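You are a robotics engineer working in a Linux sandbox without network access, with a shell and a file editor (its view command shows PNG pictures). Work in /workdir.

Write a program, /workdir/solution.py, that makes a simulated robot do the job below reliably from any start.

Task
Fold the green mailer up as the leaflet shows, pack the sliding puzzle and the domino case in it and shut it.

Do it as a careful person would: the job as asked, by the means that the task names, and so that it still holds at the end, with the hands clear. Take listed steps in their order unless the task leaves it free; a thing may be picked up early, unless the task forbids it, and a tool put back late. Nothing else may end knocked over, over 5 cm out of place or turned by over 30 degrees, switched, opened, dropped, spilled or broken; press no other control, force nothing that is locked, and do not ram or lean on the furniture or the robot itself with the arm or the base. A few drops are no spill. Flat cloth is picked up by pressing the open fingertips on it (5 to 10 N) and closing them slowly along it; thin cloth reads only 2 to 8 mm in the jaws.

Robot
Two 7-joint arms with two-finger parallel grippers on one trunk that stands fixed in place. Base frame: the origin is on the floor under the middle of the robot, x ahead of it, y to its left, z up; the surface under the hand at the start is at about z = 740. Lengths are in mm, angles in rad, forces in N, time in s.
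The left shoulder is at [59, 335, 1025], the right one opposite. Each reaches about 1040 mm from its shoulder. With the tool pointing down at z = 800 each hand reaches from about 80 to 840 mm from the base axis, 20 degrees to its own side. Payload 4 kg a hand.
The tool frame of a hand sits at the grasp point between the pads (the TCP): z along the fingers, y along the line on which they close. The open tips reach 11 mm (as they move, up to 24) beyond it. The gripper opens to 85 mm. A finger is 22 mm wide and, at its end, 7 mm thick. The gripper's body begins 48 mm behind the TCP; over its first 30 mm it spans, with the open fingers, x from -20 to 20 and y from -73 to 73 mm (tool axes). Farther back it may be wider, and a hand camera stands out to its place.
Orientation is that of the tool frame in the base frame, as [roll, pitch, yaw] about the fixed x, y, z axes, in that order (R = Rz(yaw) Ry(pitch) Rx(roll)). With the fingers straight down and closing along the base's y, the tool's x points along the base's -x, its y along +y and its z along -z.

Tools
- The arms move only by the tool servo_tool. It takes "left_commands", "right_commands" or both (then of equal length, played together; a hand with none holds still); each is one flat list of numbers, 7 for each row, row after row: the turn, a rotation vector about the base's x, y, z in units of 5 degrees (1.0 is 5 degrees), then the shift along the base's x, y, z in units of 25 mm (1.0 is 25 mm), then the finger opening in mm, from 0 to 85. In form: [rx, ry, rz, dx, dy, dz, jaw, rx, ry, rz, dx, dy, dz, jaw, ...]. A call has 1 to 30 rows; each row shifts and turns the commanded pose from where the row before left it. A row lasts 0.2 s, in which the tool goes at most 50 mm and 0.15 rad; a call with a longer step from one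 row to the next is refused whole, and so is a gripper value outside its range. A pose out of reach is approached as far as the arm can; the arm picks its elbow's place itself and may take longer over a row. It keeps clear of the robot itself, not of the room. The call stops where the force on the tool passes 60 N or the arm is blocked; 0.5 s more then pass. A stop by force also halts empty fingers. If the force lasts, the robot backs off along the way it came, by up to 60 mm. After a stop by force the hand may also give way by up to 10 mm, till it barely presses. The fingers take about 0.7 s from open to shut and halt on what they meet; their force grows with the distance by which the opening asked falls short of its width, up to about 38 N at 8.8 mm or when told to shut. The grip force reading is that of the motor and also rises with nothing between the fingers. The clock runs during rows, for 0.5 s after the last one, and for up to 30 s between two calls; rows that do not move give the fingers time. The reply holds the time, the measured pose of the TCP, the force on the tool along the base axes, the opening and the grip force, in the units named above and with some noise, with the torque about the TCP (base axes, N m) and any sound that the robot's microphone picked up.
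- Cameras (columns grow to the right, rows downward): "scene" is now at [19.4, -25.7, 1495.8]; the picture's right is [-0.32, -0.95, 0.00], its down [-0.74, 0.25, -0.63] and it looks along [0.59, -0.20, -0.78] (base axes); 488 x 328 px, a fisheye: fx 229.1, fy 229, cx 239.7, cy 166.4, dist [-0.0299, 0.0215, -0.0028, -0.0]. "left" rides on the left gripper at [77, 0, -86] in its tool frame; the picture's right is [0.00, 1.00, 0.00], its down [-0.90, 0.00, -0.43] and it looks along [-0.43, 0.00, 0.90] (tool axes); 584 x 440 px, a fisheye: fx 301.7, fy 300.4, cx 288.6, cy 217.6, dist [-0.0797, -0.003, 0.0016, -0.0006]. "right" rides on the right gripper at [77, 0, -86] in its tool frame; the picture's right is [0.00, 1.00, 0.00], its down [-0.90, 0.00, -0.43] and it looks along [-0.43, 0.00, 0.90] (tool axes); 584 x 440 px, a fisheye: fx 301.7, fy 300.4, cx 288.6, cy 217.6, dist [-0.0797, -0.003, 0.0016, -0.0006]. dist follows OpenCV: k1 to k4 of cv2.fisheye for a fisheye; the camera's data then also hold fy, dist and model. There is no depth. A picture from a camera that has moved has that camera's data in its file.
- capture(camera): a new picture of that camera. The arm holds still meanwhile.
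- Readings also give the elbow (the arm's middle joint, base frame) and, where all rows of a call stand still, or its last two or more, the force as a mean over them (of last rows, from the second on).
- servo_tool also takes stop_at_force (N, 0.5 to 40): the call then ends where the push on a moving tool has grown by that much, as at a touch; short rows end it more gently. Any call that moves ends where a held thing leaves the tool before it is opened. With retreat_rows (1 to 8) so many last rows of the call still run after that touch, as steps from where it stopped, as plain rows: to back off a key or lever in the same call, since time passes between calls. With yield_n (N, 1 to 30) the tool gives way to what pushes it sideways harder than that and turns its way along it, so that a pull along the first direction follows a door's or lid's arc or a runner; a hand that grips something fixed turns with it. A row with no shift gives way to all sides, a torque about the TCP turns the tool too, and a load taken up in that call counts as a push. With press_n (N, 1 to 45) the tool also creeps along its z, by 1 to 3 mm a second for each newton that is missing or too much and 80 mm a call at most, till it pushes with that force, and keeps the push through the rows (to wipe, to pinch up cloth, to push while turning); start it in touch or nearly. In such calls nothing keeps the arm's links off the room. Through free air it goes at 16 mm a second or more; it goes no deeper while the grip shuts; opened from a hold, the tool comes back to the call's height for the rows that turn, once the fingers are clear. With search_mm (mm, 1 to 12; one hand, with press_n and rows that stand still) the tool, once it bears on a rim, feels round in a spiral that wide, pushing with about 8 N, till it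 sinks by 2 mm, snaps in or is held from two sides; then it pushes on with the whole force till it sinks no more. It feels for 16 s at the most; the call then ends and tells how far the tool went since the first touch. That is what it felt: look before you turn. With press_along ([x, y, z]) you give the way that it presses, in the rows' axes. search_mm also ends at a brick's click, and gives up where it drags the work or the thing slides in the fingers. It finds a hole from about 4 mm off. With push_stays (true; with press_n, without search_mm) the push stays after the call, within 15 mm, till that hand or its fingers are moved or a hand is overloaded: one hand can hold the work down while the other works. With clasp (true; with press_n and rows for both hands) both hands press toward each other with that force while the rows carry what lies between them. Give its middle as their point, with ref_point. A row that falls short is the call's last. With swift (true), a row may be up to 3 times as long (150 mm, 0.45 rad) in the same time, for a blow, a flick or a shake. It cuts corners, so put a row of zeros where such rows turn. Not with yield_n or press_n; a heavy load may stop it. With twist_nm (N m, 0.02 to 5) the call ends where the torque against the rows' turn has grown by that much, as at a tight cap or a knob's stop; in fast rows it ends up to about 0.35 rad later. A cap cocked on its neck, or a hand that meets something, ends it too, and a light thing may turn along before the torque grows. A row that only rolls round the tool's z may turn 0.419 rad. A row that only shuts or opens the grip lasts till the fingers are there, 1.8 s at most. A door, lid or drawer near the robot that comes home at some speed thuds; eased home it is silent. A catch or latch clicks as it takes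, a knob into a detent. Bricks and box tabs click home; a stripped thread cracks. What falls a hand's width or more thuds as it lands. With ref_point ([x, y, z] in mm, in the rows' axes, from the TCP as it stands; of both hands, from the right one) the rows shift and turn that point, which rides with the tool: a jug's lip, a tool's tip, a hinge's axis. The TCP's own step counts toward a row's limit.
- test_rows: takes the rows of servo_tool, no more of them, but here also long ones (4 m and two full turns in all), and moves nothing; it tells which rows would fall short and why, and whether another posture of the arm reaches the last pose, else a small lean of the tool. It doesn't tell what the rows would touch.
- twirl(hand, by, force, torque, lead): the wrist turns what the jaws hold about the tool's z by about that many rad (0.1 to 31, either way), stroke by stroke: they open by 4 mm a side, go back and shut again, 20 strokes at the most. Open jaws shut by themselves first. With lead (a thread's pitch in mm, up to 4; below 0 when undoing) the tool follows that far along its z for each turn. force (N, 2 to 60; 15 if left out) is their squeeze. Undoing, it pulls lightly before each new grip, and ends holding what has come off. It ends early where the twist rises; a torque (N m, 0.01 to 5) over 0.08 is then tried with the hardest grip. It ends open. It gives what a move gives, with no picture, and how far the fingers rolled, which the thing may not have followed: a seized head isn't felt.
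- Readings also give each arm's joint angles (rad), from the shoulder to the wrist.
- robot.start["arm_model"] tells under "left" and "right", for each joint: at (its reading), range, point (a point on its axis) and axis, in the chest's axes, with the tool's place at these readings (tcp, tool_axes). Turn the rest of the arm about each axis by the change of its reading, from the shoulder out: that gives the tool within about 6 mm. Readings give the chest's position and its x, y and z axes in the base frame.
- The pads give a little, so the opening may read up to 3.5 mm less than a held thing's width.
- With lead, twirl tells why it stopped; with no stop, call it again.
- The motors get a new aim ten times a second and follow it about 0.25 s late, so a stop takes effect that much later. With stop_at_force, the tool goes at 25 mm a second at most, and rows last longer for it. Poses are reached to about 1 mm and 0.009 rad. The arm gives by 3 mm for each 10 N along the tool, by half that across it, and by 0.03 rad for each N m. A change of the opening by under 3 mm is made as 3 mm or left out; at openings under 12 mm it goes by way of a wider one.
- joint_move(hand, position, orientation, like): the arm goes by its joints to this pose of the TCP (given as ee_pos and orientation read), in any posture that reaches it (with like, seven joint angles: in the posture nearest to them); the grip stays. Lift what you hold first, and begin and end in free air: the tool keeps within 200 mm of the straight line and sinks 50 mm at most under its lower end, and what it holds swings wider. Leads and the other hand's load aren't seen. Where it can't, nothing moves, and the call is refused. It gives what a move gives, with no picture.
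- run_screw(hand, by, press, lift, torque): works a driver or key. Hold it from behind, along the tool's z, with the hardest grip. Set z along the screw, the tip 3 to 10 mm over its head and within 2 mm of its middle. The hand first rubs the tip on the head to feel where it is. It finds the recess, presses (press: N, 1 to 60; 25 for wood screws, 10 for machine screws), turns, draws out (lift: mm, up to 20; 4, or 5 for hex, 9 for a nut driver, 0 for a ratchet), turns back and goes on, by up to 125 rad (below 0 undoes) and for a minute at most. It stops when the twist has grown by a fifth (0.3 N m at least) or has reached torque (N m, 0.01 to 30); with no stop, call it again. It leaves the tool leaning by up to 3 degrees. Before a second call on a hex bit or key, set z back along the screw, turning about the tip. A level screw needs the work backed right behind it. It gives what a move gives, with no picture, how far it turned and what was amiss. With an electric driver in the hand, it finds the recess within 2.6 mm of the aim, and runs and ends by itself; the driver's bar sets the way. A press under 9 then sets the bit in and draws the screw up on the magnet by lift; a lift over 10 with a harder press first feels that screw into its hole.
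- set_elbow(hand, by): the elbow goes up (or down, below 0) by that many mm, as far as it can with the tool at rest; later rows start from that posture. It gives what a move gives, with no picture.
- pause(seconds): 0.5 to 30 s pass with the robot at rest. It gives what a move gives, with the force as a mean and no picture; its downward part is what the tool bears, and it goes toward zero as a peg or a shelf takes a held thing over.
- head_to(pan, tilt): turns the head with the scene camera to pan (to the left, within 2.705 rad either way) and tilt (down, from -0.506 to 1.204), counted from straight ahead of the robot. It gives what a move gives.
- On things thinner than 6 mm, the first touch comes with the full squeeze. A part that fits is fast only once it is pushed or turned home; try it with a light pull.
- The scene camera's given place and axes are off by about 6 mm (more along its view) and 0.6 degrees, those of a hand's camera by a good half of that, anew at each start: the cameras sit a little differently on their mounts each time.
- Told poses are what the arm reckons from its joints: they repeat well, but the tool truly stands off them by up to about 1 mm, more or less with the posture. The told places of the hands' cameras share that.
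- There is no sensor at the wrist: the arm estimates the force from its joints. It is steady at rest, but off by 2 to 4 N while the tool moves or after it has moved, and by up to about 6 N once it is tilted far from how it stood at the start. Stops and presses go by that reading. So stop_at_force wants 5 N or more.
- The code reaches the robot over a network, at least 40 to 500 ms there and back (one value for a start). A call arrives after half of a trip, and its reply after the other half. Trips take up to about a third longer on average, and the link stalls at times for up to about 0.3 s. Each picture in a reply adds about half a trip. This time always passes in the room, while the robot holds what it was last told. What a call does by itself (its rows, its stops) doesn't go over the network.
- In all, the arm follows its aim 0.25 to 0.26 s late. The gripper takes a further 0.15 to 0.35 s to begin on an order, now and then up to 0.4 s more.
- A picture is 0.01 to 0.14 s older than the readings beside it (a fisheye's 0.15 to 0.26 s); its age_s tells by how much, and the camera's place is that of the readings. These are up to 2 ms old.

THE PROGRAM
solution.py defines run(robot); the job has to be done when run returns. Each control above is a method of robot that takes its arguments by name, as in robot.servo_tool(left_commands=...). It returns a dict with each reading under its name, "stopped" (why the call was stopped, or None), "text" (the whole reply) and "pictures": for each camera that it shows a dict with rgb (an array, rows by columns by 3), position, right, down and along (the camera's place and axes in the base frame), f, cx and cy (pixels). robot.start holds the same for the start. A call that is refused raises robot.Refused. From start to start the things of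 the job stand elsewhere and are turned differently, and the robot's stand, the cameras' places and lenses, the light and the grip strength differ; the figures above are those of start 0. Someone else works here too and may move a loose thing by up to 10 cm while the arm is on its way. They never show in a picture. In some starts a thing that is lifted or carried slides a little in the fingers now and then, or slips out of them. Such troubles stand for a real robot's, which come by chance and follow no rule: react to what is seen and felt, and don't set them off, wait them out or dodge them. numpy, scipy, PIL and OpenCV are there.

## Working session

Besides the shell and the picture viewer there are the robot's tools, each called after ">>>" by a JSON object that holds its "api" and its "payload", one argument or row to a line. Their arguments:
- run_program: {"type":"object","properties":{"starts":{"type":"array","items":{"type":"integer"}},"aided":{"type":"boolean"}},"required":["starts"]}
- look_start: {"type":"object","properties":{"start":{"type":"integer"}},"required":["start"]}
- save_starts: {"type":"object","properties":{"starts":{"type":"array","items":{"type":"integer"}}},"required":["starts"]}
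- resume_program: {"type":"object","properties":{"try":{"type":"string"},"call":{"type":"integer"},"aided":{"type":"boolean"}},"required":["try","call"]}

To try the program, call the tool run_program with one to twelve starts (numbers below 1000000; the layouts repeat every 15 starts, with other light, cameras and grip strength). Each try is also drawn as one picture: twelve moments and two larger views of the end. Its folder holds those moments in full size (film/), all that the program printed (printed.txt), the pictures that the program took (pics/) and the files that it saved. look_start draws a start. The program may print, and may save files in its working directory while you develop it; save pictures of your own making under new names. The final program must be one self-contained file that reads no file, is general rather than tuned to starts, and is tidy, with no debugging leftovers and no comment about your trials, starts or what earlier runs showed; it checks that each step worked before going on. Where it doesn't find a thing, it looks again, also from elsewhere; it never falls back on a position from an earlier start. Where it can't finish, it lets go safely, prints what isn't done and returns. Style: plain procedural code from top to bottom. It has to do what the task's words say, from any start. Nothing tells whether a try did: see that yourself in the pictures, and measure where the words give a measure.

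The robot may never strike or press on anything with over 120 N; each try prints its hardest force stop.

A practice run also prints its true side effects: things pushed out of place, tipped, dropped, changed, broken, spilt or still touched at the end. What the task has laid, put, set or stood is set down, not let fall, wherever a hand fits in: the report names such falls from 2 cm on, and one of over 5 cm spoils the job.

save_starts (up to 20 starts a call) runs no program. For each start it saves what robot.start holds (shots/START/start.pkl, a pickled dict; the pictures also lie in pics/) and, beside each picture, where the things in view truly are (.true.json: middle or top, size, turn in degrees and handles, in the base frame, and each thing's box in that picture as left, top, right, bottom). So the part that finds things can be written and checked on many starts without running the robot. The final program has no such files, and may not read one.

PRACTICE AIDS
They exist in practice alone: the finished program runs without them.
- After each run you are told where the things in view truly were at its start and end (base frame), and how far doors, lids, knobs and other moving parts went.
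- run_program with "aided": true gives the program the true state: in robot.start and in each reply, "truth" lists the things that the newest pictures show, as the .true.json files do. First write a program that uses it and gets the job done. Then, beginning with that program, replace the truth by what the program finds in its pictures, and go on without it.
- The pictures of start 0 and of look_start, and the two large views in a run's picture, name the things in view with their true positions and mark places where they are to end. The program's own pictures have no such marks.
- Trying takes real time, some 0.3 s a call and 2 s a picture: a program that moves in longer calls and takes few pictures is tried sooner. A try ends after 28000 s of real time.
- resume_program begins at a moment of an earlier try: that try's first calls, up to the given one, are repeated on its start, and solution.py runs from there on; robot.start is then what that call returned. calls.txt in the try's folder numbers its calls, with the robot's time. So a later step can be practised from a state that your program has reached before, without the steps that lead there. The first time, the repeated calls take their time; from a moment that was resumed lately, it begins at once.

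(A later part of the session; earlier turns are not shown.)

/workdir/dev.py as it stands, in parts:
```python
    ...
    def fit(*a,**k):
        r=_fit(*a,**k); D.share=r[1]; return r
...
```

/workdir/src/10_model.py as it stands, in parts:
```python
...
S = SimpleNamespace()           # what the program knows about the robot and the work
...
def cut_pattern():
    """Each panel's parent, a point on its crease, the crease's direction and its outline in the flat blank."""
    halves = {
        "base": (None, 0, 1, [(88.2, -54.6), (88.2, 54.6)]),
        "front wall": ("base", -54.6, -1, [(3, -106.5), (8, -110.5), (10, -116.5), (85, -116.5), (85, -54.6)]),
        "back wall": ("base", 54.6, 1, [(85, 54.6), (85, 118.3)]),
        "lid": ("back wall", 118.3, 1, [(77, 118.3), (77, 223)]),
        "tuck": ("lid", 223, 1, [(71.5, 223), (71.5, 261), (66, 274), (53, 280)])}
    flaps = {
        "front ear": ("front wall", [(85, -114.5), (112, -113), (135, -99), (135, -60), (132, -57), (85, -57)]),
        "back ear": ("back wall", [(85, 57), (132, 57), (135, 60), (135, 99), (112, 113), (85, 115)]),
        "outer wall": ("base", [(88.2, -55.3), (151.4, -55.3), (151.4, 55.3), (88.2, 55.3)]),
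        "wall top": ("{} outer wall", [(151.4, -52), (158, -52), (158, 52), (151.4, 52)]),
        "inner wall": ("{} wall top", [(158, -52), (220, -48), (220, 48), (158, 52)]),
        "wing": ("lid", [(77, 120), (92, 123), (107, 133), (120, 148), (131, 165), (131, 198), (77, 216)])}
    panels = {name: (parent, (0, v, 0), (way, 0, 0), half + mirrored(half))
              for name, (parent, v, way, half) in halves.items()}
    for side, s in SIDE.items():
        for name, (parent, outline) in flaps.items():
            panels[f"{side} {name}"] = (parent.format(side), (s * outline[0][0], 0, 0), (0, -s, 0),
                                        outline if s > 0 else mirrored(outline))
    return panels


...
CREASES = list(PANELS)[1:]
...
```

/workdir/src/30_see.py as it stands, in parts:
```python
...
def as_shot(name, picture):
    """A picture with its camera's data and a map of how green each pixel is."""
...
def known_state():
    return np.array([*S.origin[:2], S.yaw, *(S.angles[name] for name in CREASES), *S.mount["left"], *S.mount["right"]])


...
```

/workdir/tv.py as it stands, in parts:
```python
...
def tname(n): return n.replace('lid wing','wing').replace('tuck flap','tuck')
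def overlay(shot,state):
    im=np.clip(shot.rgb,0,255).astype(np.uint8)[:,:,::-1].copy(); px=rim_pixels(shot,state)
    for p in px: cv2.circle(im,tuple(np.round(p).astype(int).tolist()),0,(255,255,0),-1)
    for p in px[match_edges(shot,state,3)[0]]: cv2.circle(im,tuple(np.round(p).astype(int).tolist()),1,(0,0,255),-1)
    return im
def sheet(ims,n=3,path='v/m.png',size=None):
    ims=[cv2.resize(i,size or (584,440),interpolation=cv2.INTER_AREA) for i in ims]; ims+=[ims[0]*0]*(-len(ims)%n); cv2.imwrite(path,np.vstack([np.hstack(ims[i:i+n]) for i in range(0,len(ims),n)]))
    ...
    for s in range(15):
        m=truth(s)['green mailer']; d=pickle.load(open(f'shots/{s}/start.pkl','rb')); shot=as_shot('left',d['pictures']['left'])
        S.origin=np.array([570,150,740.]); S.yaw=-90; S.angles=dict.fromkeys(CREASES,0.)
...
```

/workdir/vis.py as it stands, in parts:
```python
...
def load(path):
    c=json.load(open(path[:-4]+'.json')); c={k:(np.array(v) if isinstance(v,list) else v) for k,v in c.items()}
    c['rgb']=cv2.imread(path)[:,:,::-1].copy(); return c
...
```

View /workdir/v/m.png

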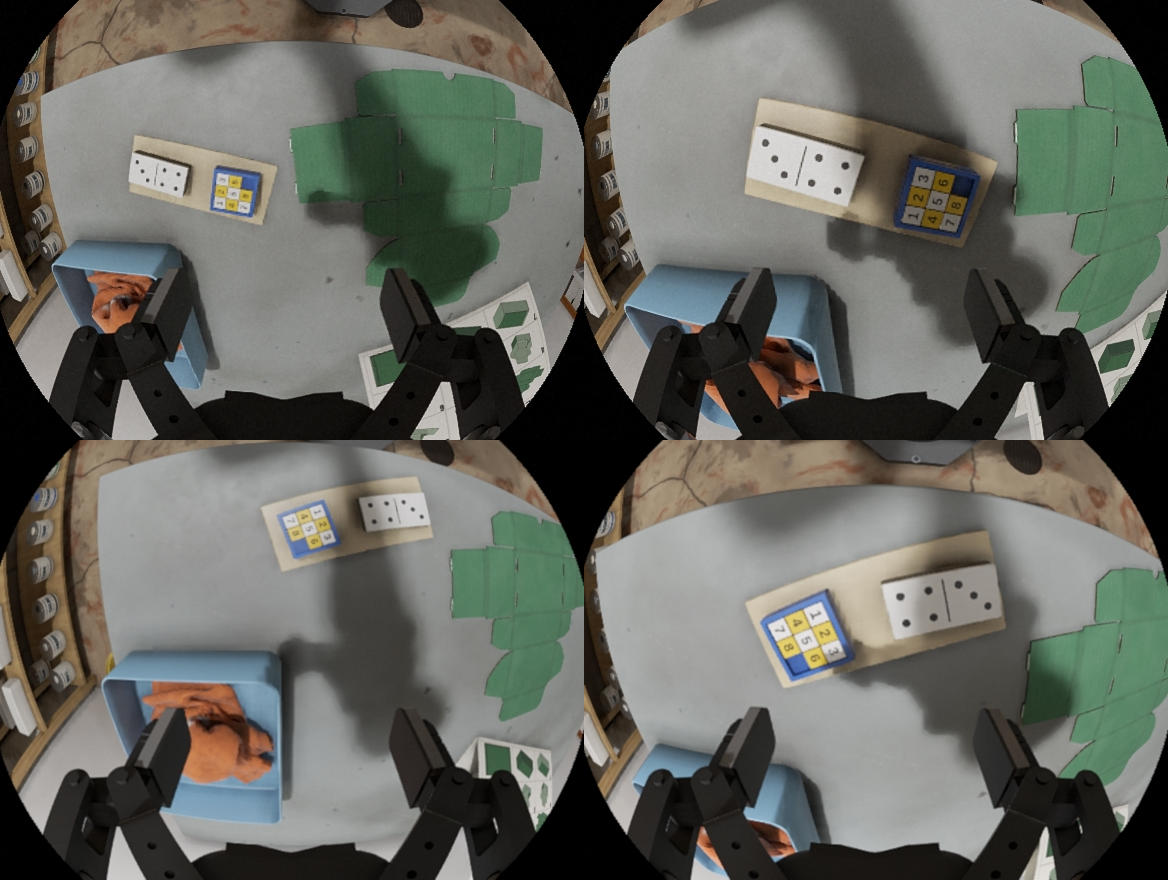

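```bash
cd /workdir && grep -h "left_joint\|left_ee_pos\|^==" runs/044_start13/log.txt | cut -c1-110; python3 - <<'E'
import pickle,numpy as np
for s in range(15):
    d=pickle.load(open(f'/workdir/shots/{s}/start.pkl','rb')); print(s,np.round(d['left_joint angles'],1).tolist(),np.round(d['right_joint angles'],1).tolist())
for h in ('left','right'): print([j['range'] for j in d['arm_model'][h]['joints']] if 'joints' in d['arm_model'][h] else d['arm_model'][h])
E
cat kin.py; grep -h "== .*joint_move" -A12 runs/044_start8/log.txt | head -3; sed -n 1,24p runs/044_start8/log.txt | cut -c1-200
```

```text
== 1 servo_tool probe {'right_commands': [-0.0030396966550787045, 0.003821459964184885, 0.012587964662333043, 
left_ee_pos: [503.5, 374.0, 1007.4]
left_joint angles: [0.588, 0.504, 1.077, 1.566, -0.452, 1.342, -2.601]
== 2 servo_tool probe {'left_commands': [-0.0036500933971683166, -1.4868575609353266e-07, -0.00093356824907768
left_ee_pos: [639.4, 244.1, 980.6]
left_joint angles: [0.541, 0.833, 0.946, 1.04, -0.637, 1.541, -2.908]
== 3 capture probe>cap {'camera': 'left'}
== 4 servo_tool probe {'left_commands': [0.0, 0.0, 1.4999999999999998, 0.0, 0.0, -0.26666666666666516, 85.0, 0
left_ee_pos: [638.9, 244.8, 956.8]
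left_joint angles: [0.635, 1.316, 1.993, 1.117, -1.515, 2.053, -3.058]
0 [-0.2, 0.5, -0.7, 1.5, 0.3, 1.3, 2.6] [-0.4, 0.6, -1.1, 1.5, 0.5, 1.4, 2.4]
1 [-0.8, 0.7, -1.7, 1.5, 0.7, 1.7, 2.4] [0.0, 0.6, -0.6, 1.3, 0.3, 1.4, 2.5]
2 [-0.0, 0.3, -0.6, 1.5, 0.2, 1.4, 2.5] [-0.6, 0.5, -1.3, 1.4, 0.5, 1.6, 2.5]
3 [-0.5, 0.6, -1.2, 1.4, 0.6, 1.5, 2.4] [-0.2, 0.5, -0.8, 1.4, 0.4, 1.4, 2.5]
4 [-0.2, 0.6, -0.9, 1.4, 0.5, 1.4, 2.4] [-0.2, 0.6, -0.9, 1.4, 0.4, 1.4, 2.5]
5 [-0.1, 0.6, -0.7, 1.3, 0.4, 1.4, 2.5] [0.7, 0.7, 1.3, 1.6, -0.6, 1.4, -2.5]
6 [0.0, 0.2, -0.4, 1.6, 0.1, 1.4, 2.7] [-0.2, 0.3, -0.8, 1.5, 0.2, 1.4, 2.5]
7 [-0.2, 0.3, -0.7, 1.5, 0.2, 1.4, 2.6] [-0.2, 0.6, -0.9, 1.4, 0.4, 1.3, 2.5]
8 [0.2, 0.6, -0.5, 1.2, 0.3, 1.4, 2.5] [-0.6, 0.6, -1.4, 1.5, 0.6, 1.5, 2.4]
9 [-0.3, 0.5, -0.7, 1.6, 0.3, 1.2, 2.6] [-0.3, 0.3, -0.9, 1.5, 0.2, 1.4, 2.6]
10 [0.0, 0.6, -0.6, 1.4, 0.3, 1.3, 2.5] [-0.4, 0.6, -1.0, 1.5, 0.5, 1.3, 2.6]
11 [-0.3, 0.4, -0.8, 1.4, 0.3, 1.5, 2.6] [-0.7, 0.7, -1.5, 1.6, 0.7, 1.5, 2.4]
12 [-0.6, 0.6, -1.1, 1.6, 0.6, 1.3, 2.6] [-0.2, 0.4, 0.6, 1.4, -0.2, 1.4, -2.3]
13 [0.6, 0.5, 1.1, 1.6, -0.5, 1.3, -2.6] [-0.2, 0.4, 0.6, 1.4, -0.2, 1.3, -2.4]
14 [0.5, 0.5, 0.8, 1.5, -0.4, 1.3, -2.8] [-0.2, 0.6, -0.8, 1.5, 0.4, 1.3, 2.5]
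{'at': [0.52273, 0.50405, 0.83933, 1.46189, -0.37804, 1.34198, -2.8044], 'range': [[-3.05433, 3.05433], [-2.19911, 2.19911], [-3.05433, 3.05433], [0.03491, 2.53073], [-3.05433, 3.05433], [-2.04204, 2.04204], [-3.05433, 3.05433]], 'point': [[60.0, 330.0, -128.4], [62.7, 334.7, 0.0], [153.9, 289.4, 184.2], [243.4, 232.9, 366.1], [436.4, 294.8, 316.8], [533.7, 329.0, 292.9], [534.0, 328.9, 125.5]], 'axis': [[0.0, 0.0, -1.0], [0.4993, 0.8664, 0.0], [0.4185, -0.2412, 0.8756], [-0.231, 0.9041, 0.3594], [0.9186, 0.3244, -0.2256], [-0.333, 0.9429, -0.0002], [0.0013, 0.0003, -1.0]], 'slides': [False, False, False, False, False, False, False], 'tcp': [534.2, 328.9, -16.6], 'tool_axes': [[-1.0, -0.0022, -0.0013], [-0.0022, 1.0, 0.0003], [0.0013, 0.0003, -1.0]]}
{'at': [-0.1871, 0.5784, -0.82694, 1.47236, 0.43162, 1.2802, 2.46109], 'range': [[-3.05433, 3.05433], [-2.19911, 2.19911], [-3.05433, 3.05433], [0.03491, 2.53073], [-3.05433, 3.05433], [-2.04204, 2.04204], [-3.05433, 3.05433]], 'point': [[60.0, -330.0, -128.4], [59.0, -335.3, 0.0], [170.8, -362.9, 176.2], [280.8, -379.4, 354.9], [432.6, -248.4, 297.8], [511.3, -184.2, 267.5], [511.1, -183.8, 100.1]], 'axis': [[0.0, 0.0, 1.0], [0.186, 0.9825, 0.0], [-0.5371, 0.1017, -0.8374], [-0.4795, 0.7799, 0.4023], [-0.7434, -0.6046, 0.2861], [-0.6306, 0.7761, 0.0015], [0.0006, -0.0015, 1.0]], 'slides': [False, False, False, False, False, False, False], 'tcp': [511.0, -183.6, -42.0], 'tool_axes': [[-1.0, -0.0018, 0.0006], [-0.0018, 1.0, 0.0015], [-0.0006, 0.0015, -1.0]]}
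import numpy as np, pickle
from scipy.spatial.transform import Rotation as Rot
AM=pickle.load(open('/workdir/shots/0/start.pkl','rb'))['arm_model']
def rotv(a,t):
    K=np.array([[0,-a[2],a[1]],[a[2],0,-a[0]],[-a[1],a[0],0]]); return np.eye(3)+np.sin(t)*K+(1-np.cos(t))*K@K
def fk(h,q):
    m=AM[h]; R=np.eye(3); t=np.array([0,0,1025.]); P=[];A=[]
    for i in range(7):
        a=np.array(m['axis'][i]); a=a/np.linalg.norm(a); p=np.array(m['point'][i])
        P.append(R@p+t);A.append(R@a)
        Q=rotv(a,q[i]-m['at'][i]); t=t+R@(p-Q@p); R=R@Q
    return R@np.array(m['tcp'])+t, R@np.array(m['tool_axes']).T, np.array(P),np.array(A)
def ik(h,p,R,q0=None,it=60):
    q=np.array(AM[h]['at'] if q0 is None else q0,float); lo,hi=np.array(AM[h]['range']).T
    for _ in range(it):
        x,Q,P,A=fk(h,q)
        e=np.r_[(p-x)/300,Rot.from_matrix(R@Q.T).as_rotvec()]
        if np.abs(e).max()<1e-4: break
        J=np.vstack([np.cross(A,x-P).T/300,A.T])
        dq=J.T@np.linalg.solve(J@J.T+1e-3*np.eye(6),e)
        q=np.clip(q+dq*min(1,0.3/np.abs(dq).max()),lo,hi)
    return q,np.linalg.norm(p-x),np.degrees(np.linalg.norm(e[3:]))
if __name__=='__main__':
    np.set_printoptions(precision=2,suppress=True)
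    print(fk('left',[0.04, 0.639, -0.264, 1.693, 0.915, 0.346, 2.142])[:3])
== 1 servo_tool probe {'right_commands': [-0.006083489287601969, -6.009013773731054e-07, -0.0022637679933442375, 0.31733333333339714, -1.17200
t: 2.4
left_ee_pos: [534.5, 94.4, 1019.5]
left_orientation: [-3.14, 0.0, -3.14]
left_ft_force: [0.5, 0.1, -1.3]
left_wrist_torque: [0.02, 0.13, 0.01]
left_opening: 85.2
left_finger_force: 0.1
left_joint angles: [0.171, 0.611, -0.548, 1.182, 0.305, 1.428, 2.461]
left_elbow: [296.0, 296.0, 1370.9]
right_ee_pos: [499.2, -350.8, 1011.2]
right_orientation: [3.136, 0.0, -3.141]
right_ft_force: [1.6, -2.2, 0.0]
right_wrist_torque: [0.4, 0.15, -0.01]
right_opening: 85.2
right_finger_force: 0.0
right_joint angles: [-0.792, 0.698, -1.342, 1.524, 0.677, 1.459, 2.569]
right_elbow: [239.1, -526.1, 1351.0]
right joints allow a turn about the tool's z of: [6.283, -0.873]
chest position: [-0.0, -0.2, 1024.8]
chest axes: [[1.0, 0.0, 0.0], [0.0, 1.0, 0.0], [0.0, 0.0, 1.0]]
head pan, tilt: [0.133, 0.75]
== 2 servo_tool probe {'left_commands': [0.006083493595397898, 1.6148231835363564e-06, -0.0060834833082102115, 1.4066666666664878, -0.88546615
t: 3.9
```

```bash
cd /workdir && grep -v "^hold\|^left\|^right" runs/043_start9/printed.txt | head -16 | cut -c1-150; cat > tf.py <<'E'
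from tv import *
ims=[]
for f in sorted(glob.glob('runs/043_start9/cap*.pkl'))[2:]:
    name,pic,T,seen,O,yaw=pickle.load(open(f,'rb')); shot=as_shot(name,pic); m=T['green mailer']
    A={tname(n):t['now'] for n,t in T.items() if 'now' in t}
    S.origin=np.r_[m['centre'][:2],740.]; S.yaw=m['yaw']; S.angles={n:A.get(n,0) for n in CREASES}; t=known_state()
    sp={'x':10,'y':10,'yaw':5,'back wall':10,'front wall':10,'lid':3}; b,sh=fit([shot],t,sp)
    print(f[-7:],name,m['tilt'],(b-t)[:7],round(sh,2)); im=overlay(shot,b); cv2.putText(im,f[-7:-4],(5,25),0,0.9,(0,255,255),2); ims.append(im)
sheet(ims,4,size=(438,330))
E
python3 tf.py
```

```text
pose [612. 146. 740.] -84.9
pose [613. 219. 740.] -87.7
pose [587. 185. 740.] -67.0
pose [581. 201. 740.] -67.6
top | l [ 1.3 89.   5.2] F [ 0.7  0.7 18.7] op 85.5 | r [-19.8  51.2 145.3] F [-0.9 -3.4  1.5] op 0.0
[34] top bw=91 fw=4 | box [ 0.1 55.2 56. ] -68.0 91
[37] free bw=41 fw=1 | box [-0. 13. 38.] -68.0 42
[44] flat bw=38 fw=1 | box [-0.2 -1.5  1. ] -68.0 0
under | l [-67.4 158.9  43.3] F [2.1 0.1 2.4] op 0.0 | r [ -0.9 -39.7  11.2] F [-2.5 -3.  19.2] op 85.5
[55] under fw=1 bw=38 | box [0. 0. 1.] -68.0 0
deep | l [-58.2  23.1  35.8] F [ 2.3  9.4 15.9] op 0.0 | r [ -0.9 -39.8  11.2] F [-2.3 -3.  18.8] op 85.5
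[58] deep fw=1 lbe=-28 lid=-7 llw=1 bw=147 | box [0. 0. 1.] -68.0 0
[64] off llw=1 lbe=-11 fw=1 bw=87 | box [0. 0. 1.] -68.0 0
under | r [ -33.2 -112.1  -27.8] F [ 0.4 -1.5  1.9] op 0.0
40 | l [-26.7  13.7   2.7] F [-0.1  0.3 25.9] op 85.5 | r [-29.  -99.6  20.9] F [-5.  -4.6 -2.8] op 0.0
deep | l [-27.8  18.    2.7] F [ 2.4  8.6 22.3] op 86.1 | r [  6.7 -16.3  29.3] F [  0.6 -26.1  15.9] op 0.0
015.pkl left 0 [-2.3 -1.6 -0.4 -2.8 -2.1  1.8  0. ] 0.96
024.pkl left 0 [-2.5 -1.3  0.1 -1.5 -0.9  0.5  0. ] 0.77
031.pkl left 0 [ 0.8  1.3  0.2 -1.1 -1.8  2.1  0. ] 0.59
034.pkl left 91 [5.2 5.2 0.3 0.  0.2 0.  0. ] 0.15
037.pkl left 42 [-0.5 -2.2  2.9 -4.1  0.1  0.1  0. ] 0.17
040.pkl left 41 [ -9.4  -8.   -0.    8.3 -14.3  -0.1   0. ] 0.18
044.pkl left 0 [ 1.   1.5  0.1  0.3 -0.2 -0.9  0. ] 0.95
053.pkl left 0 [ 0.4 -2.   0.2  1.5  0.6 -0.7  0. ] 0.94
055.pkl left 0 [ 1.3 -1.4  0.   2.3  1.3 -1.4  0. ] 0.92
058.pkl scene 0 [ 6.4 -0.5  0.4  0.2  0.4  0.   0. ] 0.88
064.pkl scene 0 [ 6.7 -0.7  0.2 -1.5 -0.5  1.3  0. ] 0.92
067.pkl left 0 [-3.  -1.7  0.3 -4.1  0.1 -0.5  0. ] 0.82
075.pkl left 0 [-2.8 -3.8 -0.2 -1.7 -7.6  0.   0. ] 0.67
080.pkl right 0 [ 1.   2.9 -0.3 -5.7  3.8  0.   0. ] 0.6
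082.pkl right 0 [  7.6   2.5  -0.1 -13.6   3.4   0.2   0. ] 0.53
```

View /workdir/v/m.png

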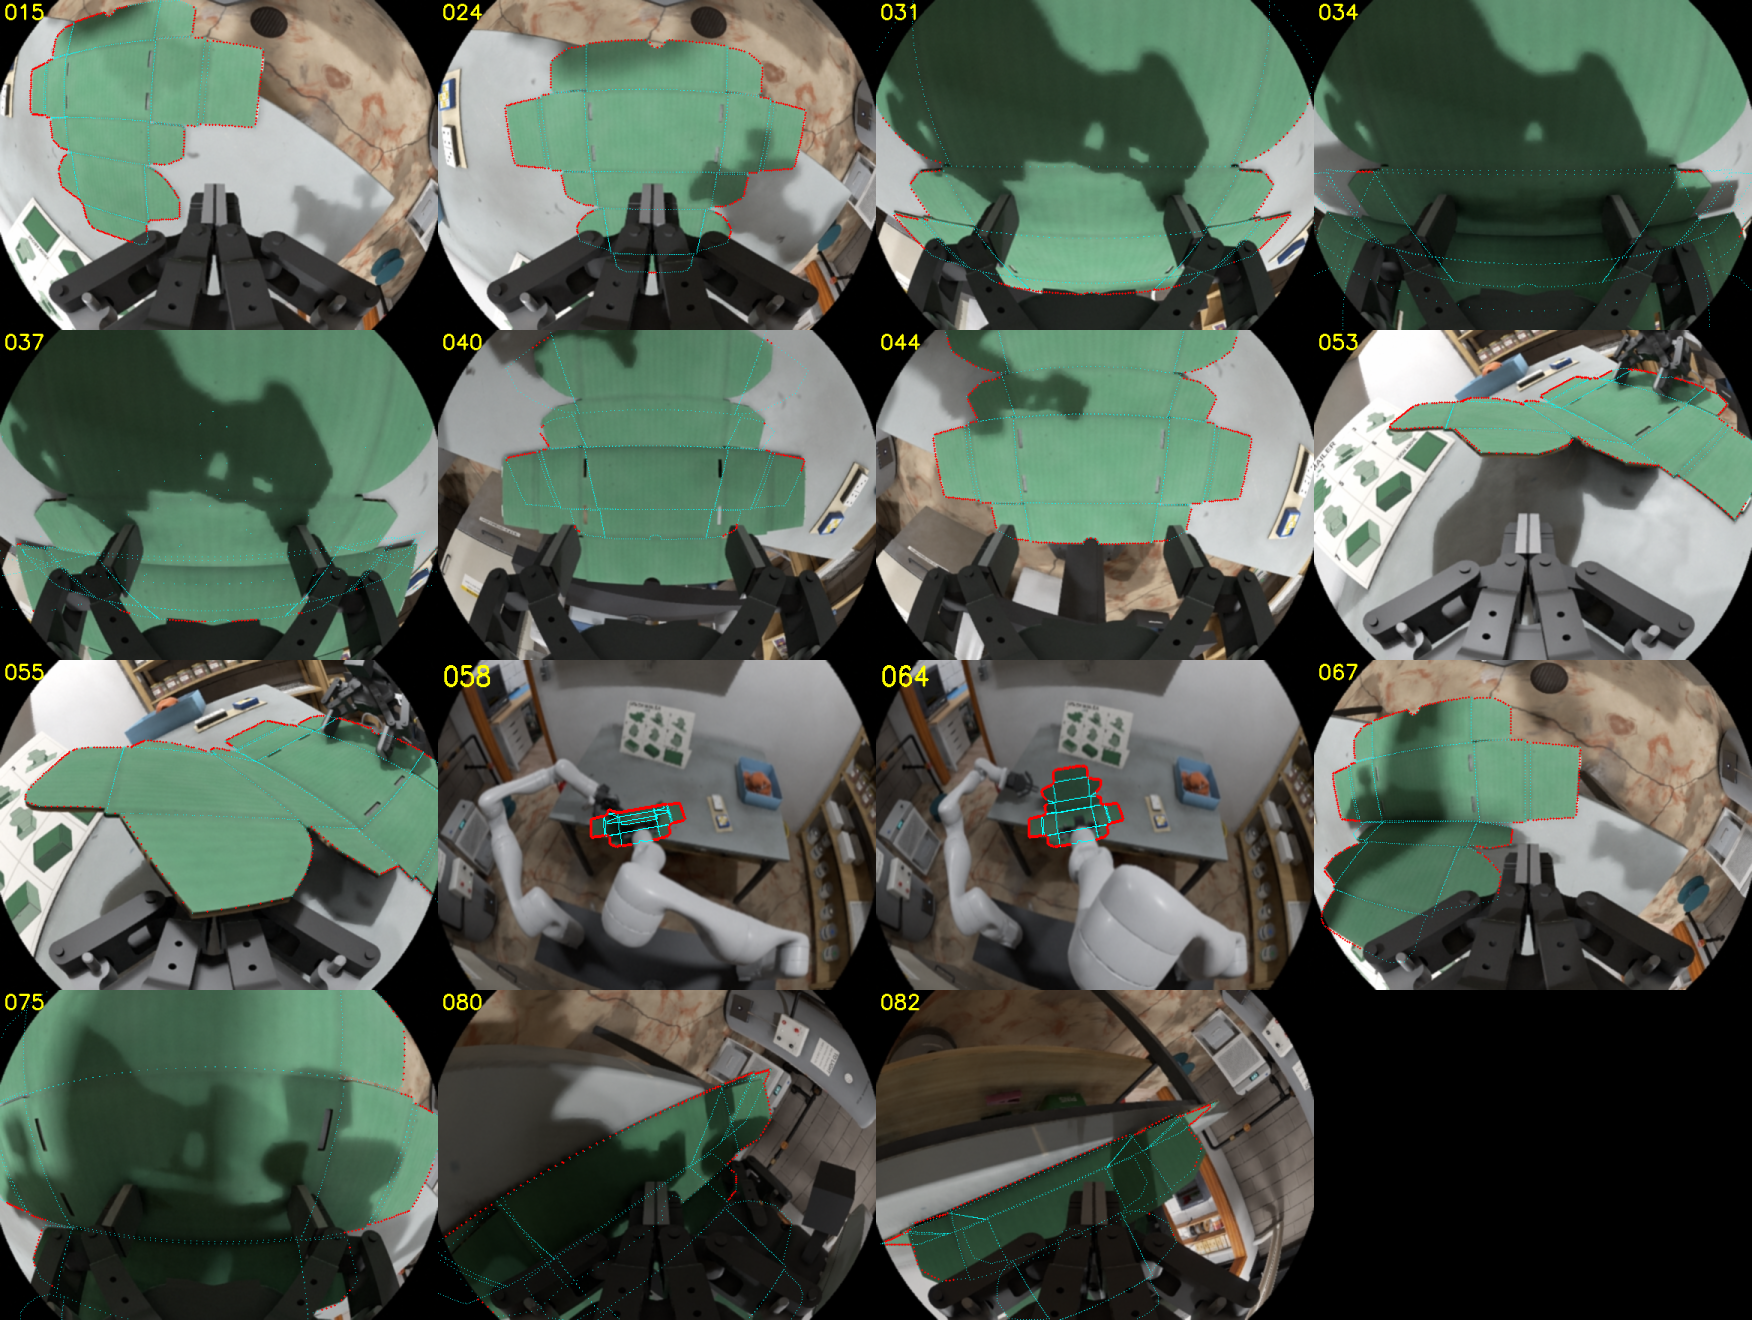

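```bash
cd /workdir && ls && cat src/*.py
```

```text
__pycache__
dev.py
edge0.py
extra.py
geo.py
kin.py
lib0.py
lib1.py
lib2.py
mk.sh
mk2.sh
off.py
pics
rp.py
runs
shots
solution.py
src
st.py
st_042.py
start0
tc.py
tf.py
tr.py
tv.py
v
vis.py
"""Fold the green mailer, pack the sliding puzzle and the domino case in it, and shut it.

Box frame: u points to the mailer's right, v to its back (the lid side), z up from the table; lengths are in
mm and angles in degrees. A hand's pose is [fingertip x, y, z, spin, lean x, lean y, jaw] in the base frame.
"""
import re
from types import SimpleNamespace

import cv2
import numpy as np
from scipy.spatial.transform import Rotation

TABLE = 740.0
HANDS = ("left", "right")
SIDE = {"left": -1, "right": 1}
CARD = 2.6                      # thickness of the card
DOWN = np.diag([-1.0, 1.0, -1.0])

S = SimpleNamespace()           # what the program knows about the robot and the work


class Trouble(Exception):
    """A step could not be done."""


def sin(a):
    return np.sin(np.radians(a))


def cos(a):
    return np.cos(np.radians(a))


def about_z(a):
    return np.array([[cos(a), -sin(a), 0], [sin(a), cos(a), 0], [0, 0, 1]])


def wrap(a, period=360):
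    return (a + period / 2) % period - period / 2


def between(keys, a):
    """Interpolate the rows of a table by their first column."""
    keys = np.array(keys, float)
    return [np.interp(a, keys[:, 0], column) for column in keys.T[1:]]


# ---------------------------------------------------------------- the mailer's cut

def mirrored(outline):
    return [(-u, v) for u, v in outline][::-1]


def cut_pattern():
    """Each panel's parent, a point on its crease, the crease's direction and its outline in the flat blank."""
    halves = {
        "base": (None, 0, 1, [(88.2, -54.6), (88.2, 54.6)]),
        "front wall": ("base", -54.6, -1, [(3, -106.5), (8, -110.5), (10, -116.5), (85, -116.5), (85, -54.6)]),
        "back wall": ("base", 54.6, 1, [(85, 54.6), (85, 118.3)]),
        "lid": ("back wall", 118.3, 1, [(77, 118.3), (77, 223)]),
        "tuck": ("lid", 223, 1, [(71.5, 223), (71.5, 261), (66, 274), (53, 280)])}
    flaps = {
        "front ear": ("front wall", [(85, -114.5), (112, -113), (135, -99), (135, -60), (132, -57), (85, -57)]),
        "back ear": ("back wall", [(85, 57), (132, 57), (135, 60), (135, 99), (112, 113), (85, 115)]),
        "outer wall": ("base", [(88.2, -55.3), (151.4, -55.3), (151.4, 55.3), (88.2, 55.3)]),
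        "wall top": ("{} outer wall", [(151.4, -52), (158, -52), (158, 52), (151.4, 52)]),
        "inner wall": ("{} wall top", [(158, -52), (220, -48), (220, 48), (158, 52)]),
        "wing": ("lid", [(77, 120), (92, 123), (107, 133), (120, 148), (131, 165), (131, 198), (77, 216)])}
    panels = {name: (parent, (0, v, 0), (way, 0, 0), half + mirrored(half))
              for name, (parent, v, way, half) in halves.items()}
    for side, s in SIDE.items():
        for name, (parent, outline) in flaps.items():
            panels[f"{side} {name}"] = (parent.format(side), (s * outline[0][0], 0, 0), (0, -s, 0),
                                        outline if s > 0 else mirrored(outline))
    return panels


PANELS = cut_pattern()
CREASES = list(PANELS)[1:]


def folded(angles):
    """For each panel, the turn and shift that take its flat coordinates into the box frame."""
    places = {"base": (np.eye(3), np.array([0, 0, CARD / 2]))}
    for name in CREASES:
        parent, point, axis, _ = PANELS[name]
        turn, shift = places[parent]
        fold = cv2.Rodrigues(np.radians(angles.get(name, 0)) * np.array(axis, float))[0]
        places[name] = (turn @ fold, shift + turn @ (point - fold @ point))
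    return places


def on_panel(name, angles, u, v, out=0.0):
    """Box-frame point at a panel's flat coordinates, so far out from the middle of the card."""
    turn, shift = folded(angles)[name]
    return turn @ [u, v, -out] + shift


def to_base(points):
    return np.asarray(points, float) @ about_z(S.yaw).T + S.origin


def to_box(points):
    return (np.asarray(points, float) - S.origin) @ about_z(S.yaw)


# ---------------------------------------------------------------- moving the hands

def tip_length(jaw):
    """How far the fingertips stand out beyond the TCP at this opening."""
    return np.sqrt(57.5 ** 2 - (37 - (85.4 - jaw) / 2) ** 2) - 33.2


def axes(pose):
    return Rotation.from_rotvec([-pose[5], pose[4], 0], degrees=True).as_matrix() @ about_z(pose[3] - 180) @ DOWN


def tcp(pose):
    return pose[:3] - axes(pose)[:, 2] * tip_length(pose[6])


def pose_of(point, frame, jaw, spin):
    """The pose with the TCP at point and these tool axes; of the equal spins, the one nearest to spin."""
    up = -frame[:, 2]
    lean = up[:2] / max(np.hypot(*up[:2]), 1e-9) * np.degrees(np.arccos(np.clip(up[2], -1, 1)))
    x = Rotation.from_rotvec([lean[1], -lean[0], 0], degrees=True).apply(frame[:, 0])
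    spin += wrap(np.degrees(np.arctan2(x[1], x[0])) - spin)
    return np.r_[point + frame[:, 2] * tip_length(jaw), spin, lean, jaw]


def opening(hand):
    return float(np.clip(S.reply[f"{hand}_opening"], 0, 85))


def force(hand):
    return np.array(S.reply[f"{hand}_ft_force"])


def measured(hand, jaw=None):
    frame = Rotation.from_euler("xyz", S.reply[f"{hand}_orientation"]).as_matrix()
    return pose_of(np.array(S.reply[f"{hand}_ee_pos"]), frame, opening(hand) if jaw is None else jaw, S.aim[hand][3])


def at(u, v, z, camera, toward=0, lean=0, jaw=0):
    """A pose in the box frame: the side its camera is on, and the side toward which the hand leans how far.

    Sides are 0 for right, 90 for back, 180 for left and 270 for front.
    """
    return np.r_[to_base([u, v, z]), camera + S.yaw, lean * cos(toward + S.yaw), lean * sin(toward + S.yaw), jaw]


def touch(name, angles, u, v, camera, toward, lean):
    """The pose in which the shut fingertips rest on the outer face of a panel, at its flat coordinates."""
    pose = at(*on_panel(name, angles, u, v, CARD / 2), camera, toward, lean)
    outward, frame = -about_z(S.yaw) @ folded(angles)[name][0][:, 2], axes(pose)
    for half_width, axis in ((11, frame[:, 0]), (5, frame[:, 1])):
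        pose[:3] += half_width * np.clip(outward @ axis / 0.3, -1, 1) * axis
    return pose


def shifted(pose, shift):
    return pose + np.r_[shift, 0, 0, 0, 0]


def above(pose, height):
    return shifted(pose, [0, 0, height])


def behind(pose, distance):
    return shifted(pose, -axes(pose)[:, 2] * distance)


def with_jaw(pose, jaw):
    return np.r_[pose[:6], jaw]


def call(control, **arguments):
    reply = getattr(S.robot, control)(**arguments)
    if "left_ee_pos" in reply:
        S.reply = reply
    S.clicks += reply["text"].count("click")
    return reply


def rows_along(path):
    rows = []
    for a, b in zip(path, path[1:]):
        turn = Rotation.from_matrix(axes(b) @ axes(a).T).as_rotvec(degrees=True)
        rows += [*turn / 5, *(tcp(b) - tcp(a)) / 25, b[6]]
    return [float(number) for number in rows]


def steps_through(start, poses, step):
    path = [start]
    for end in poses:
        start = path[-1]
        turn = np.radians(abs(end[3] - start[3]) + np.linalg.norm(end[4:6] - start[4:6]))
        length = np.linalg.norm(end[:3] - start[:3]) + 24 * turn + abs(tip_length(end[6]) - tip_length(start[6]))
        path += list(np.linspace(start, end, int(np.ceil(max(1, length / step, turn / 0.14))) + 1)[1:])
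    return path


def move(hand, poses, step=45, carrying=False, **options):
    """Take a hand through the poses, step mm a row at most. Tells whether it got to the last one.

    It ends early where a carried thing slips out or a stop that was asked for sets in.
    """
    ahead = list(np.atleast_2d(poses))
    while ahead:
        path = steps_through(S.aim[hand], ahead, step)
        path, ahead = path[:31], path[31:]
        S.aim[hand] = path[-1]
        reply = call("servo_tool", **{f"{hand}_commands": rows_along(path)}, **options)
        stop = reply["stopped"] or ("out of reach" if "as far as the arm can" in reply["text"] else "")
        if not stop:
            continue
        row = re.search(r"row (\d+)", stop)
        row = min(max(int(row.group(1)), 1), len(path) - 1) if row else len(path) - 1
        S.aim[hand] = path[row]
        S.aim[hand] = measured(hand, path[row][6])
        if "left the tool" in stop and not carrying:
            ahead = path[row + 1:] + ahead
        elif "left the tool" in stop or (options and reply["stopped"]):
            return False
        else:
            raise Trouble(f"the {hand} hand was stopped: {stop}")
    return True


def set_jaw(hand, jaw):
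    """Open or shut the fingers with their tips staying where they are."""
    move(hand, [with_jaw(S.aim[hand], jaw)] * 4)


def wait(seconds):
    call("pause", seconds=seconds)


def sweep(hand, pose_at, start, end, step=20):
    """Follow a flap from one angle to another."""
    move(hand, [pose_at(a) for a in np.linspace(start, end, int(abs(end - start) / 12) + 2)[1:]], step)


def bear_down(hand, push, unloaded, sink=99):
    """Press straight down until the force has grown by push over the unloaded reading, or the hand sinks that far."""
    height = measured(hand)[2]
    for _ in range(14):
        error = force(hand) - unloaded - [0, 0, push]
        if error[2] > -2.5 or height - measured(hand)[2] > sink:
            return
        move(hand, shifted(S.aim[hand], np.clip(error / [1.7, 1.7, 1.6], -5, 5)), 3)


def press_on(hand, pose, push):
    """Come down on a surface that the fingers touch in this pose, and keep pressing on it."""
    move(hand, above(pose, 20))
    move(hand, above(pose, 5), 6)
    unloaded = force(hand)
    move(hand, above(pose, -4), 4)
    bear_down(hand, push, unloaded, sink=6)
    if force(hand)[2] - unloaded[2] < push / 2:
        raise Trouble(f"the {hand} hand met nothing to press on")


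def hold_flat(hand, pose, push):
    """Hold down a panel that lies on the table, with the fingertips at this pose's place."""
    frame = axes(pose)
    press_on(hand, above(pose, CARD + 11 * abs(frame[2, 0]) + (5 + pose[6] / 2) * abs(frame[2, 1])), push)


def lift_off(hand, height):
    """Take the load off a pressing hand without dragging it, then raise it."""
    move(hand, above(np.r_[measured(hand)[:3], S.aim[hand][3:]], 6), 5)
    move(hand, above(S.aim[hand], height))


def settle_arm(hand):
    """Bring an arm, with its hand upright, back to the usual posture: leaning work can leave the wrist flipped."""
    s, pose = SIDE[hand], S.aim[hand]
    spins = sorted((180 - s * turn for turn in (0, 90, 180, 270)), key=lambda spin: abs(spin - pose[3]))
    for shift in ([0, 0, 0], [90, -60 * s, 60], [-60, -120 * s, 60]):
        for spin in spins:
            goal = np.r_[pose[:3] + shift, spin, 0, 0, pose[6]]
            usual = [-0.2, 0.55, -0.85, 1.45, 0.4, 1.3, float(2.5 + s * np.radians(spin - 180))]
            try:
                call("joint_move", hand=hand, position=tcp(goal).tolist(), like=usual,
                     orientation=Rotation.from_matrix(axes(goal)).as_euler("xyz").tolist())
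            except S.robot.Refused:
                continue
            S.aim[hand] = goal
            return


def park(hand, camera=270):
    """Raise a hand and stand it upright beside the mailer, its camera on the given side."""
    pose, goal = S.aim[hand], at(SIDE[hand] * 300, 10, 260, camera, jaw=S.aim[hand][6])
    move(hand, [above(pose, max(0, TABLE + 150 - pose[2])), np.r_[goal[:3], pose[3], pose[4:6] / 2, pose[6]]])
    settle_arm(hand)
    move(hand, goal)


# ---------------------------------------------------------------- seeing the mailer

def project(shot, points, mount=None):
    """Pixels of base-frame points; mount is the shift and turn by which the camera sits off its told place."""
    mount = S.mount[shot.name] if mount is None else mount
    d = ((points - shot.position) @ shot.axes.T - mount[:3]) @ cv2.Rodrigues(np.radians(mount[3:]))[0]
    r = np.hypot(d[..., 0], d[..., 1]) + 1e-9
    t = np.arctan2(r, d[..., 2])
    bent = t * np.polyval([*shot.dist[::-1], 1], t * t)
    return shot.centre + shot.focal * d[..., :2] * (bent / r)[..., None]


def sample(image, pixels):
    """The image's values at the given pixels; zero outside it."""
    flat = pixels.reshape(-1, 2).astype(np.float32)
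    grid = np.resize(flat, (len(flat) // 1000 + 1, 1000, 2))
    values = cv2.remap(image, grid, None, cv2.INTER_LINEAR).reshape(-1, *image.shape[2:])
    return values[:len(flat)].reshape(*pixels.shape[:-1], *image.shape[2:])


def as_shot(name, picture):
    """A picture with its camera's data and a map of how green each pixel is."""
    rgb = cv2.GaussianBlur(np.asarray(picture["rgb"], np.float32), (0, 0), 0.7)
    excess = rgb[..., 1] - (rgb[..., 0] + rgb[..., 2]) / 2
    green = (excess > 0.15 * rgb[..., 1] + 1.5) & (rgb[..., 1] > 1.08 * rgb[..., 0]) & (rgb[..., 1] > rgb[..., 2])
    return SimpleNamespace(
        name=name, rgb=rgb, excess=excess, green=green.astype(np.float32), position=np.array(picture["position"]),
        axes=np.array([picture["right"], picture["down"], picture["along"]]), dist=list(picture["dist"]),
        focal=np.array([picture["f"], picture["fy"]]), centre=np.array([picture["cx"], picture["cy"]]))


def rim_points():
    """Points along every panel's outline: the panel, the flat coordinates, and the outline's direction there."""
    rows = []
    for index, (_, _, _, outline) in enumerate(PANELS.values()):
        corners = np.array(outline, float)
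        for a, b in zip(corners, np.roll(corners, -1, axis=0)):
            length = np.linalg.norm(b - a)
            count = max(1, round(length / 4))
            rows += [(index, *(a + (b - a) * k / count), *(b - a) / length, k == 0) for k in range(count)]
    rows = np.array(rows)
    flat = np.zeros(len(rows))
    return rows[:, 0].astype(int), np.c_[rows[:, 1:3], flat], np.c_[rows[:, 3:5], flat], rows[:, 5] > 0


RIM_PANEL, RIM_POINT, RIM_WAY, RIM_CORNER = rim_points()
UNKNOWNS = ["x", "y", "yaw"] + CREASES + [(hand, k) for hand in HANDS for k in range(6)]


def known_state():
    return np.array([*S.origin[:2], S.yaw, *(S.angles[name] for name in CREASES), *S.mount["left"], *S.mount["right"]])


def keep_state(state):
    S.origin, S.yaw = np.array([*state[:2], TABLE]), float(state[2])
    S.angles = dict(zip(CREASES, map(float, state[3:])))
    S.mount.update(left=state[-12:-6], right=state[-6:])


def rim_pixels(shot, state, along=0.0):
    """Where the outline of each panel's nearer face falls in a picture."""
    places = folded(dict(zip(CREASES, state[3:]))).values()
    turns = about_z(state[2]) @ np.array([turn for turn, _ in places])
    shifts = np.array([shift for _, shift in places]) @ about_z(state[2]).T + [*state[:2], TABLE]
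    facing = np.sign(np.sum((shot.position - shifts) * turns[:, :, 2], axis=1))
    shifts += turns[:, :, 2] * facing[:, None] * CARD / 2
    points = np.einsum("nij,nj->ni", turns[RIM_PANEL], RIM_POINT + along * RIM_WAY) + shifts[RIM_PANEL]
    return project(shot, points, {"left": state[-12:-6], "right": state[-6:]}.get(shot.name))


def silhouette(shot, pixels):
    mask = np.zeros(shot.green.shape, np.uint8)
    for index in range(len(PANELS)):
        cv2.fillPoly(mask, [np.round(pixels[RIM_PANEL == index] * 16).astype(np.int32)], 1, shift=4)
    return mask.astype(np.float32)


def match_edges(shot, state, reach):
    """Pair the model's silhouette with green edges: the points, their normals, the edges, and the share found."""
    pixels = rim_pixels(shot, state)
    way = rim_pixels(shot, state, 1.0) - pixels
    normal = way[:, ::-1] * [1, -1] / (np.linalg.norm(way, axis=1, keepdims=True) + 1e-9)
    mask = silhouette(shot, pixels)
    ahead, behind = sample(mask, pixels + 2.5 * normal), sample(mask, pixels - 2.5 * normal)
    normal *= np.sign(behind - ahead)[:, None]
    in_view = np.all((pixels > 8) & (pixels < np.array(mask.shape[::-1]) - 8), axis=1)
    clear = sample(mask, pixels + 6 * normal) < 0.1
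    chosen = np.flatnonzero((np.abs(behind - ahead) > 0.9) & in_view & clear & ~RIM_CORNER)
    pixels, normal = pixels[chosen], normal[chosen]
    steps = np.arange(-reach - 3, reach + 3.1, 0.5)
    lines = pixels[:, None] + steps[None, :, None] * normal[:, None]
    green, excess = sample(shot.green, lines), sample(shot.excess, lines)
    drop = np.maximum(excess[:, 4:-8] - excess[:, 8:-4], 0) * ((green[:, :-12] > 0.7) & (green[:, 12:] < 0.3))
    steps = steps[6:-6]
    peak = steps[np.argmax(drop / (1 + (steps / reach) ** 2), axis=1)]
    weight = drop ** 2 * (np.abs(steps - peak[:, None]) <= 2)
    found = weight.sum(axis=1) > 0
    offset = weight[found] @ steps / weight[found].sum(axis=1)
    edges = pixels[found] + offset[:, None] * normal[found]
    return chosen[found], normal[found], edges, np.sum(np.abs(offset) < 2.5) / max(len(chosen), 40)


def fit(shots, state, spread):
    """Adjust the unknowns named in spread, each held to its present value that loosely, to the green edges."""
    free = [UNKNOWNS.index(name) for name in spread]
    prior, stiffness = state[free], 1 / np.array(list(spread.values()), float) ** 2
    state = state.copy()
    for reach in (24, 24, 16, 16, 10, 10, 6, 6, 4, 4):
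        matrix, pull, shares = np.diag(stiffness), stiffness * (prior - state[free]), []
        for shot in shots:
            points, normal, edges, share = match_edges(shot, state, reach)
            pixels = rim_pixels(shot, state)[points]
            miss = np.sum((edges - pixels) * normal, axis=1)
            slopes = np.array([np.sum((rim_pixels(shot, state + 0.1 * np.eye(len(state))[k])[points] - pixels)
                                      * normal, axis=1) / 0.1 for k in free])
            weight = 1 / (1 + (3 * miss / reach) ** 2) ** 2 / reach
            matrix += (slopes * weight) @ slopes.T
            pull += (slopes * weight) @ miss
            shares.append(share)
        state[free] += np.linalg.solve(matrix, pull)
    return state, min(shares)


def overlap(shot, state):
    """How well the model covers the green of a picture; other things may hide some of it."""
    return np.sum(silhouette(shot, rim_pixels(shot, state)) * (shot.green - 0.35))


def search_place(shot, state, reach, turn):
    """The place and yaw, within the given ranges, at which the model lies best on the green."""
    places = folded(dict(zip(CREASES, state[3:])))
    points = []
    for name, (_, _, _, outline) in PANELS.items():
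        corners = np.c_[outline, np.zeros(len(outline))]
        points += [(0.85 * corners + 0.15 * corners.mean(axis=0)) @ places[name][0].T + places[name][1]]
    points = np.vstack(points)
    shifts = np.arange(-reach, reach + 1, 12)
    grid = np.array([(state[0] + dx, state[1] + dy, TABLE) for dx in shifts for dy in shifts])
    green, candidates = cv2.GaussianBlur(shot.green, (0, 0), 3), []
    for yaw in state[2] + np.arange(-turn, turn + 1, 6):
        cover = sample(green, project(shot, grid[:, None] + points @ about_z(yaw).T)).sum(axis=1)
        candidates += [np.r_[grid[k, :2], yaw, state[3:]] for k in np.argsort(-cover)[:4]]
    return max(candidates, key=lambda candidate: overlap(shot, candidate))


def search_angles(shot, state, ranges):
    """Try each named crease through its range and keep the angle that covers the green best."""
    for name, (low, high) in ranges.items():
        k = UNKNOWNS.index(name)
        trials = [np.r_[state[:k], angle, state[k + 1:]] for angle in np.arange(low, high + 1, 5)]
        state = max([state] + trials, key=lambda trial: overlap(shot, trial) - 3 * abs(trial[k] - state[k]))
    return state


def begin(robot):
    S.robot, S.reply, S.clicks = robot, robot.start, 0
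    S.aim = {"left": np.array([0, 0, 0, 300.0]), "right": np.array([0, 0, 0, 60.0])}
    S.aim = {hand: measured(hand) for hand in HANDS}
    S.mount = {name: np.zeros(6) for name in ("left", "right", "scene")}
    S.origin, S.yaw, S.angles = np.array([570, 150, TABLE]), -90.0, dict.fromkeys(CREASES, 0.0)
```

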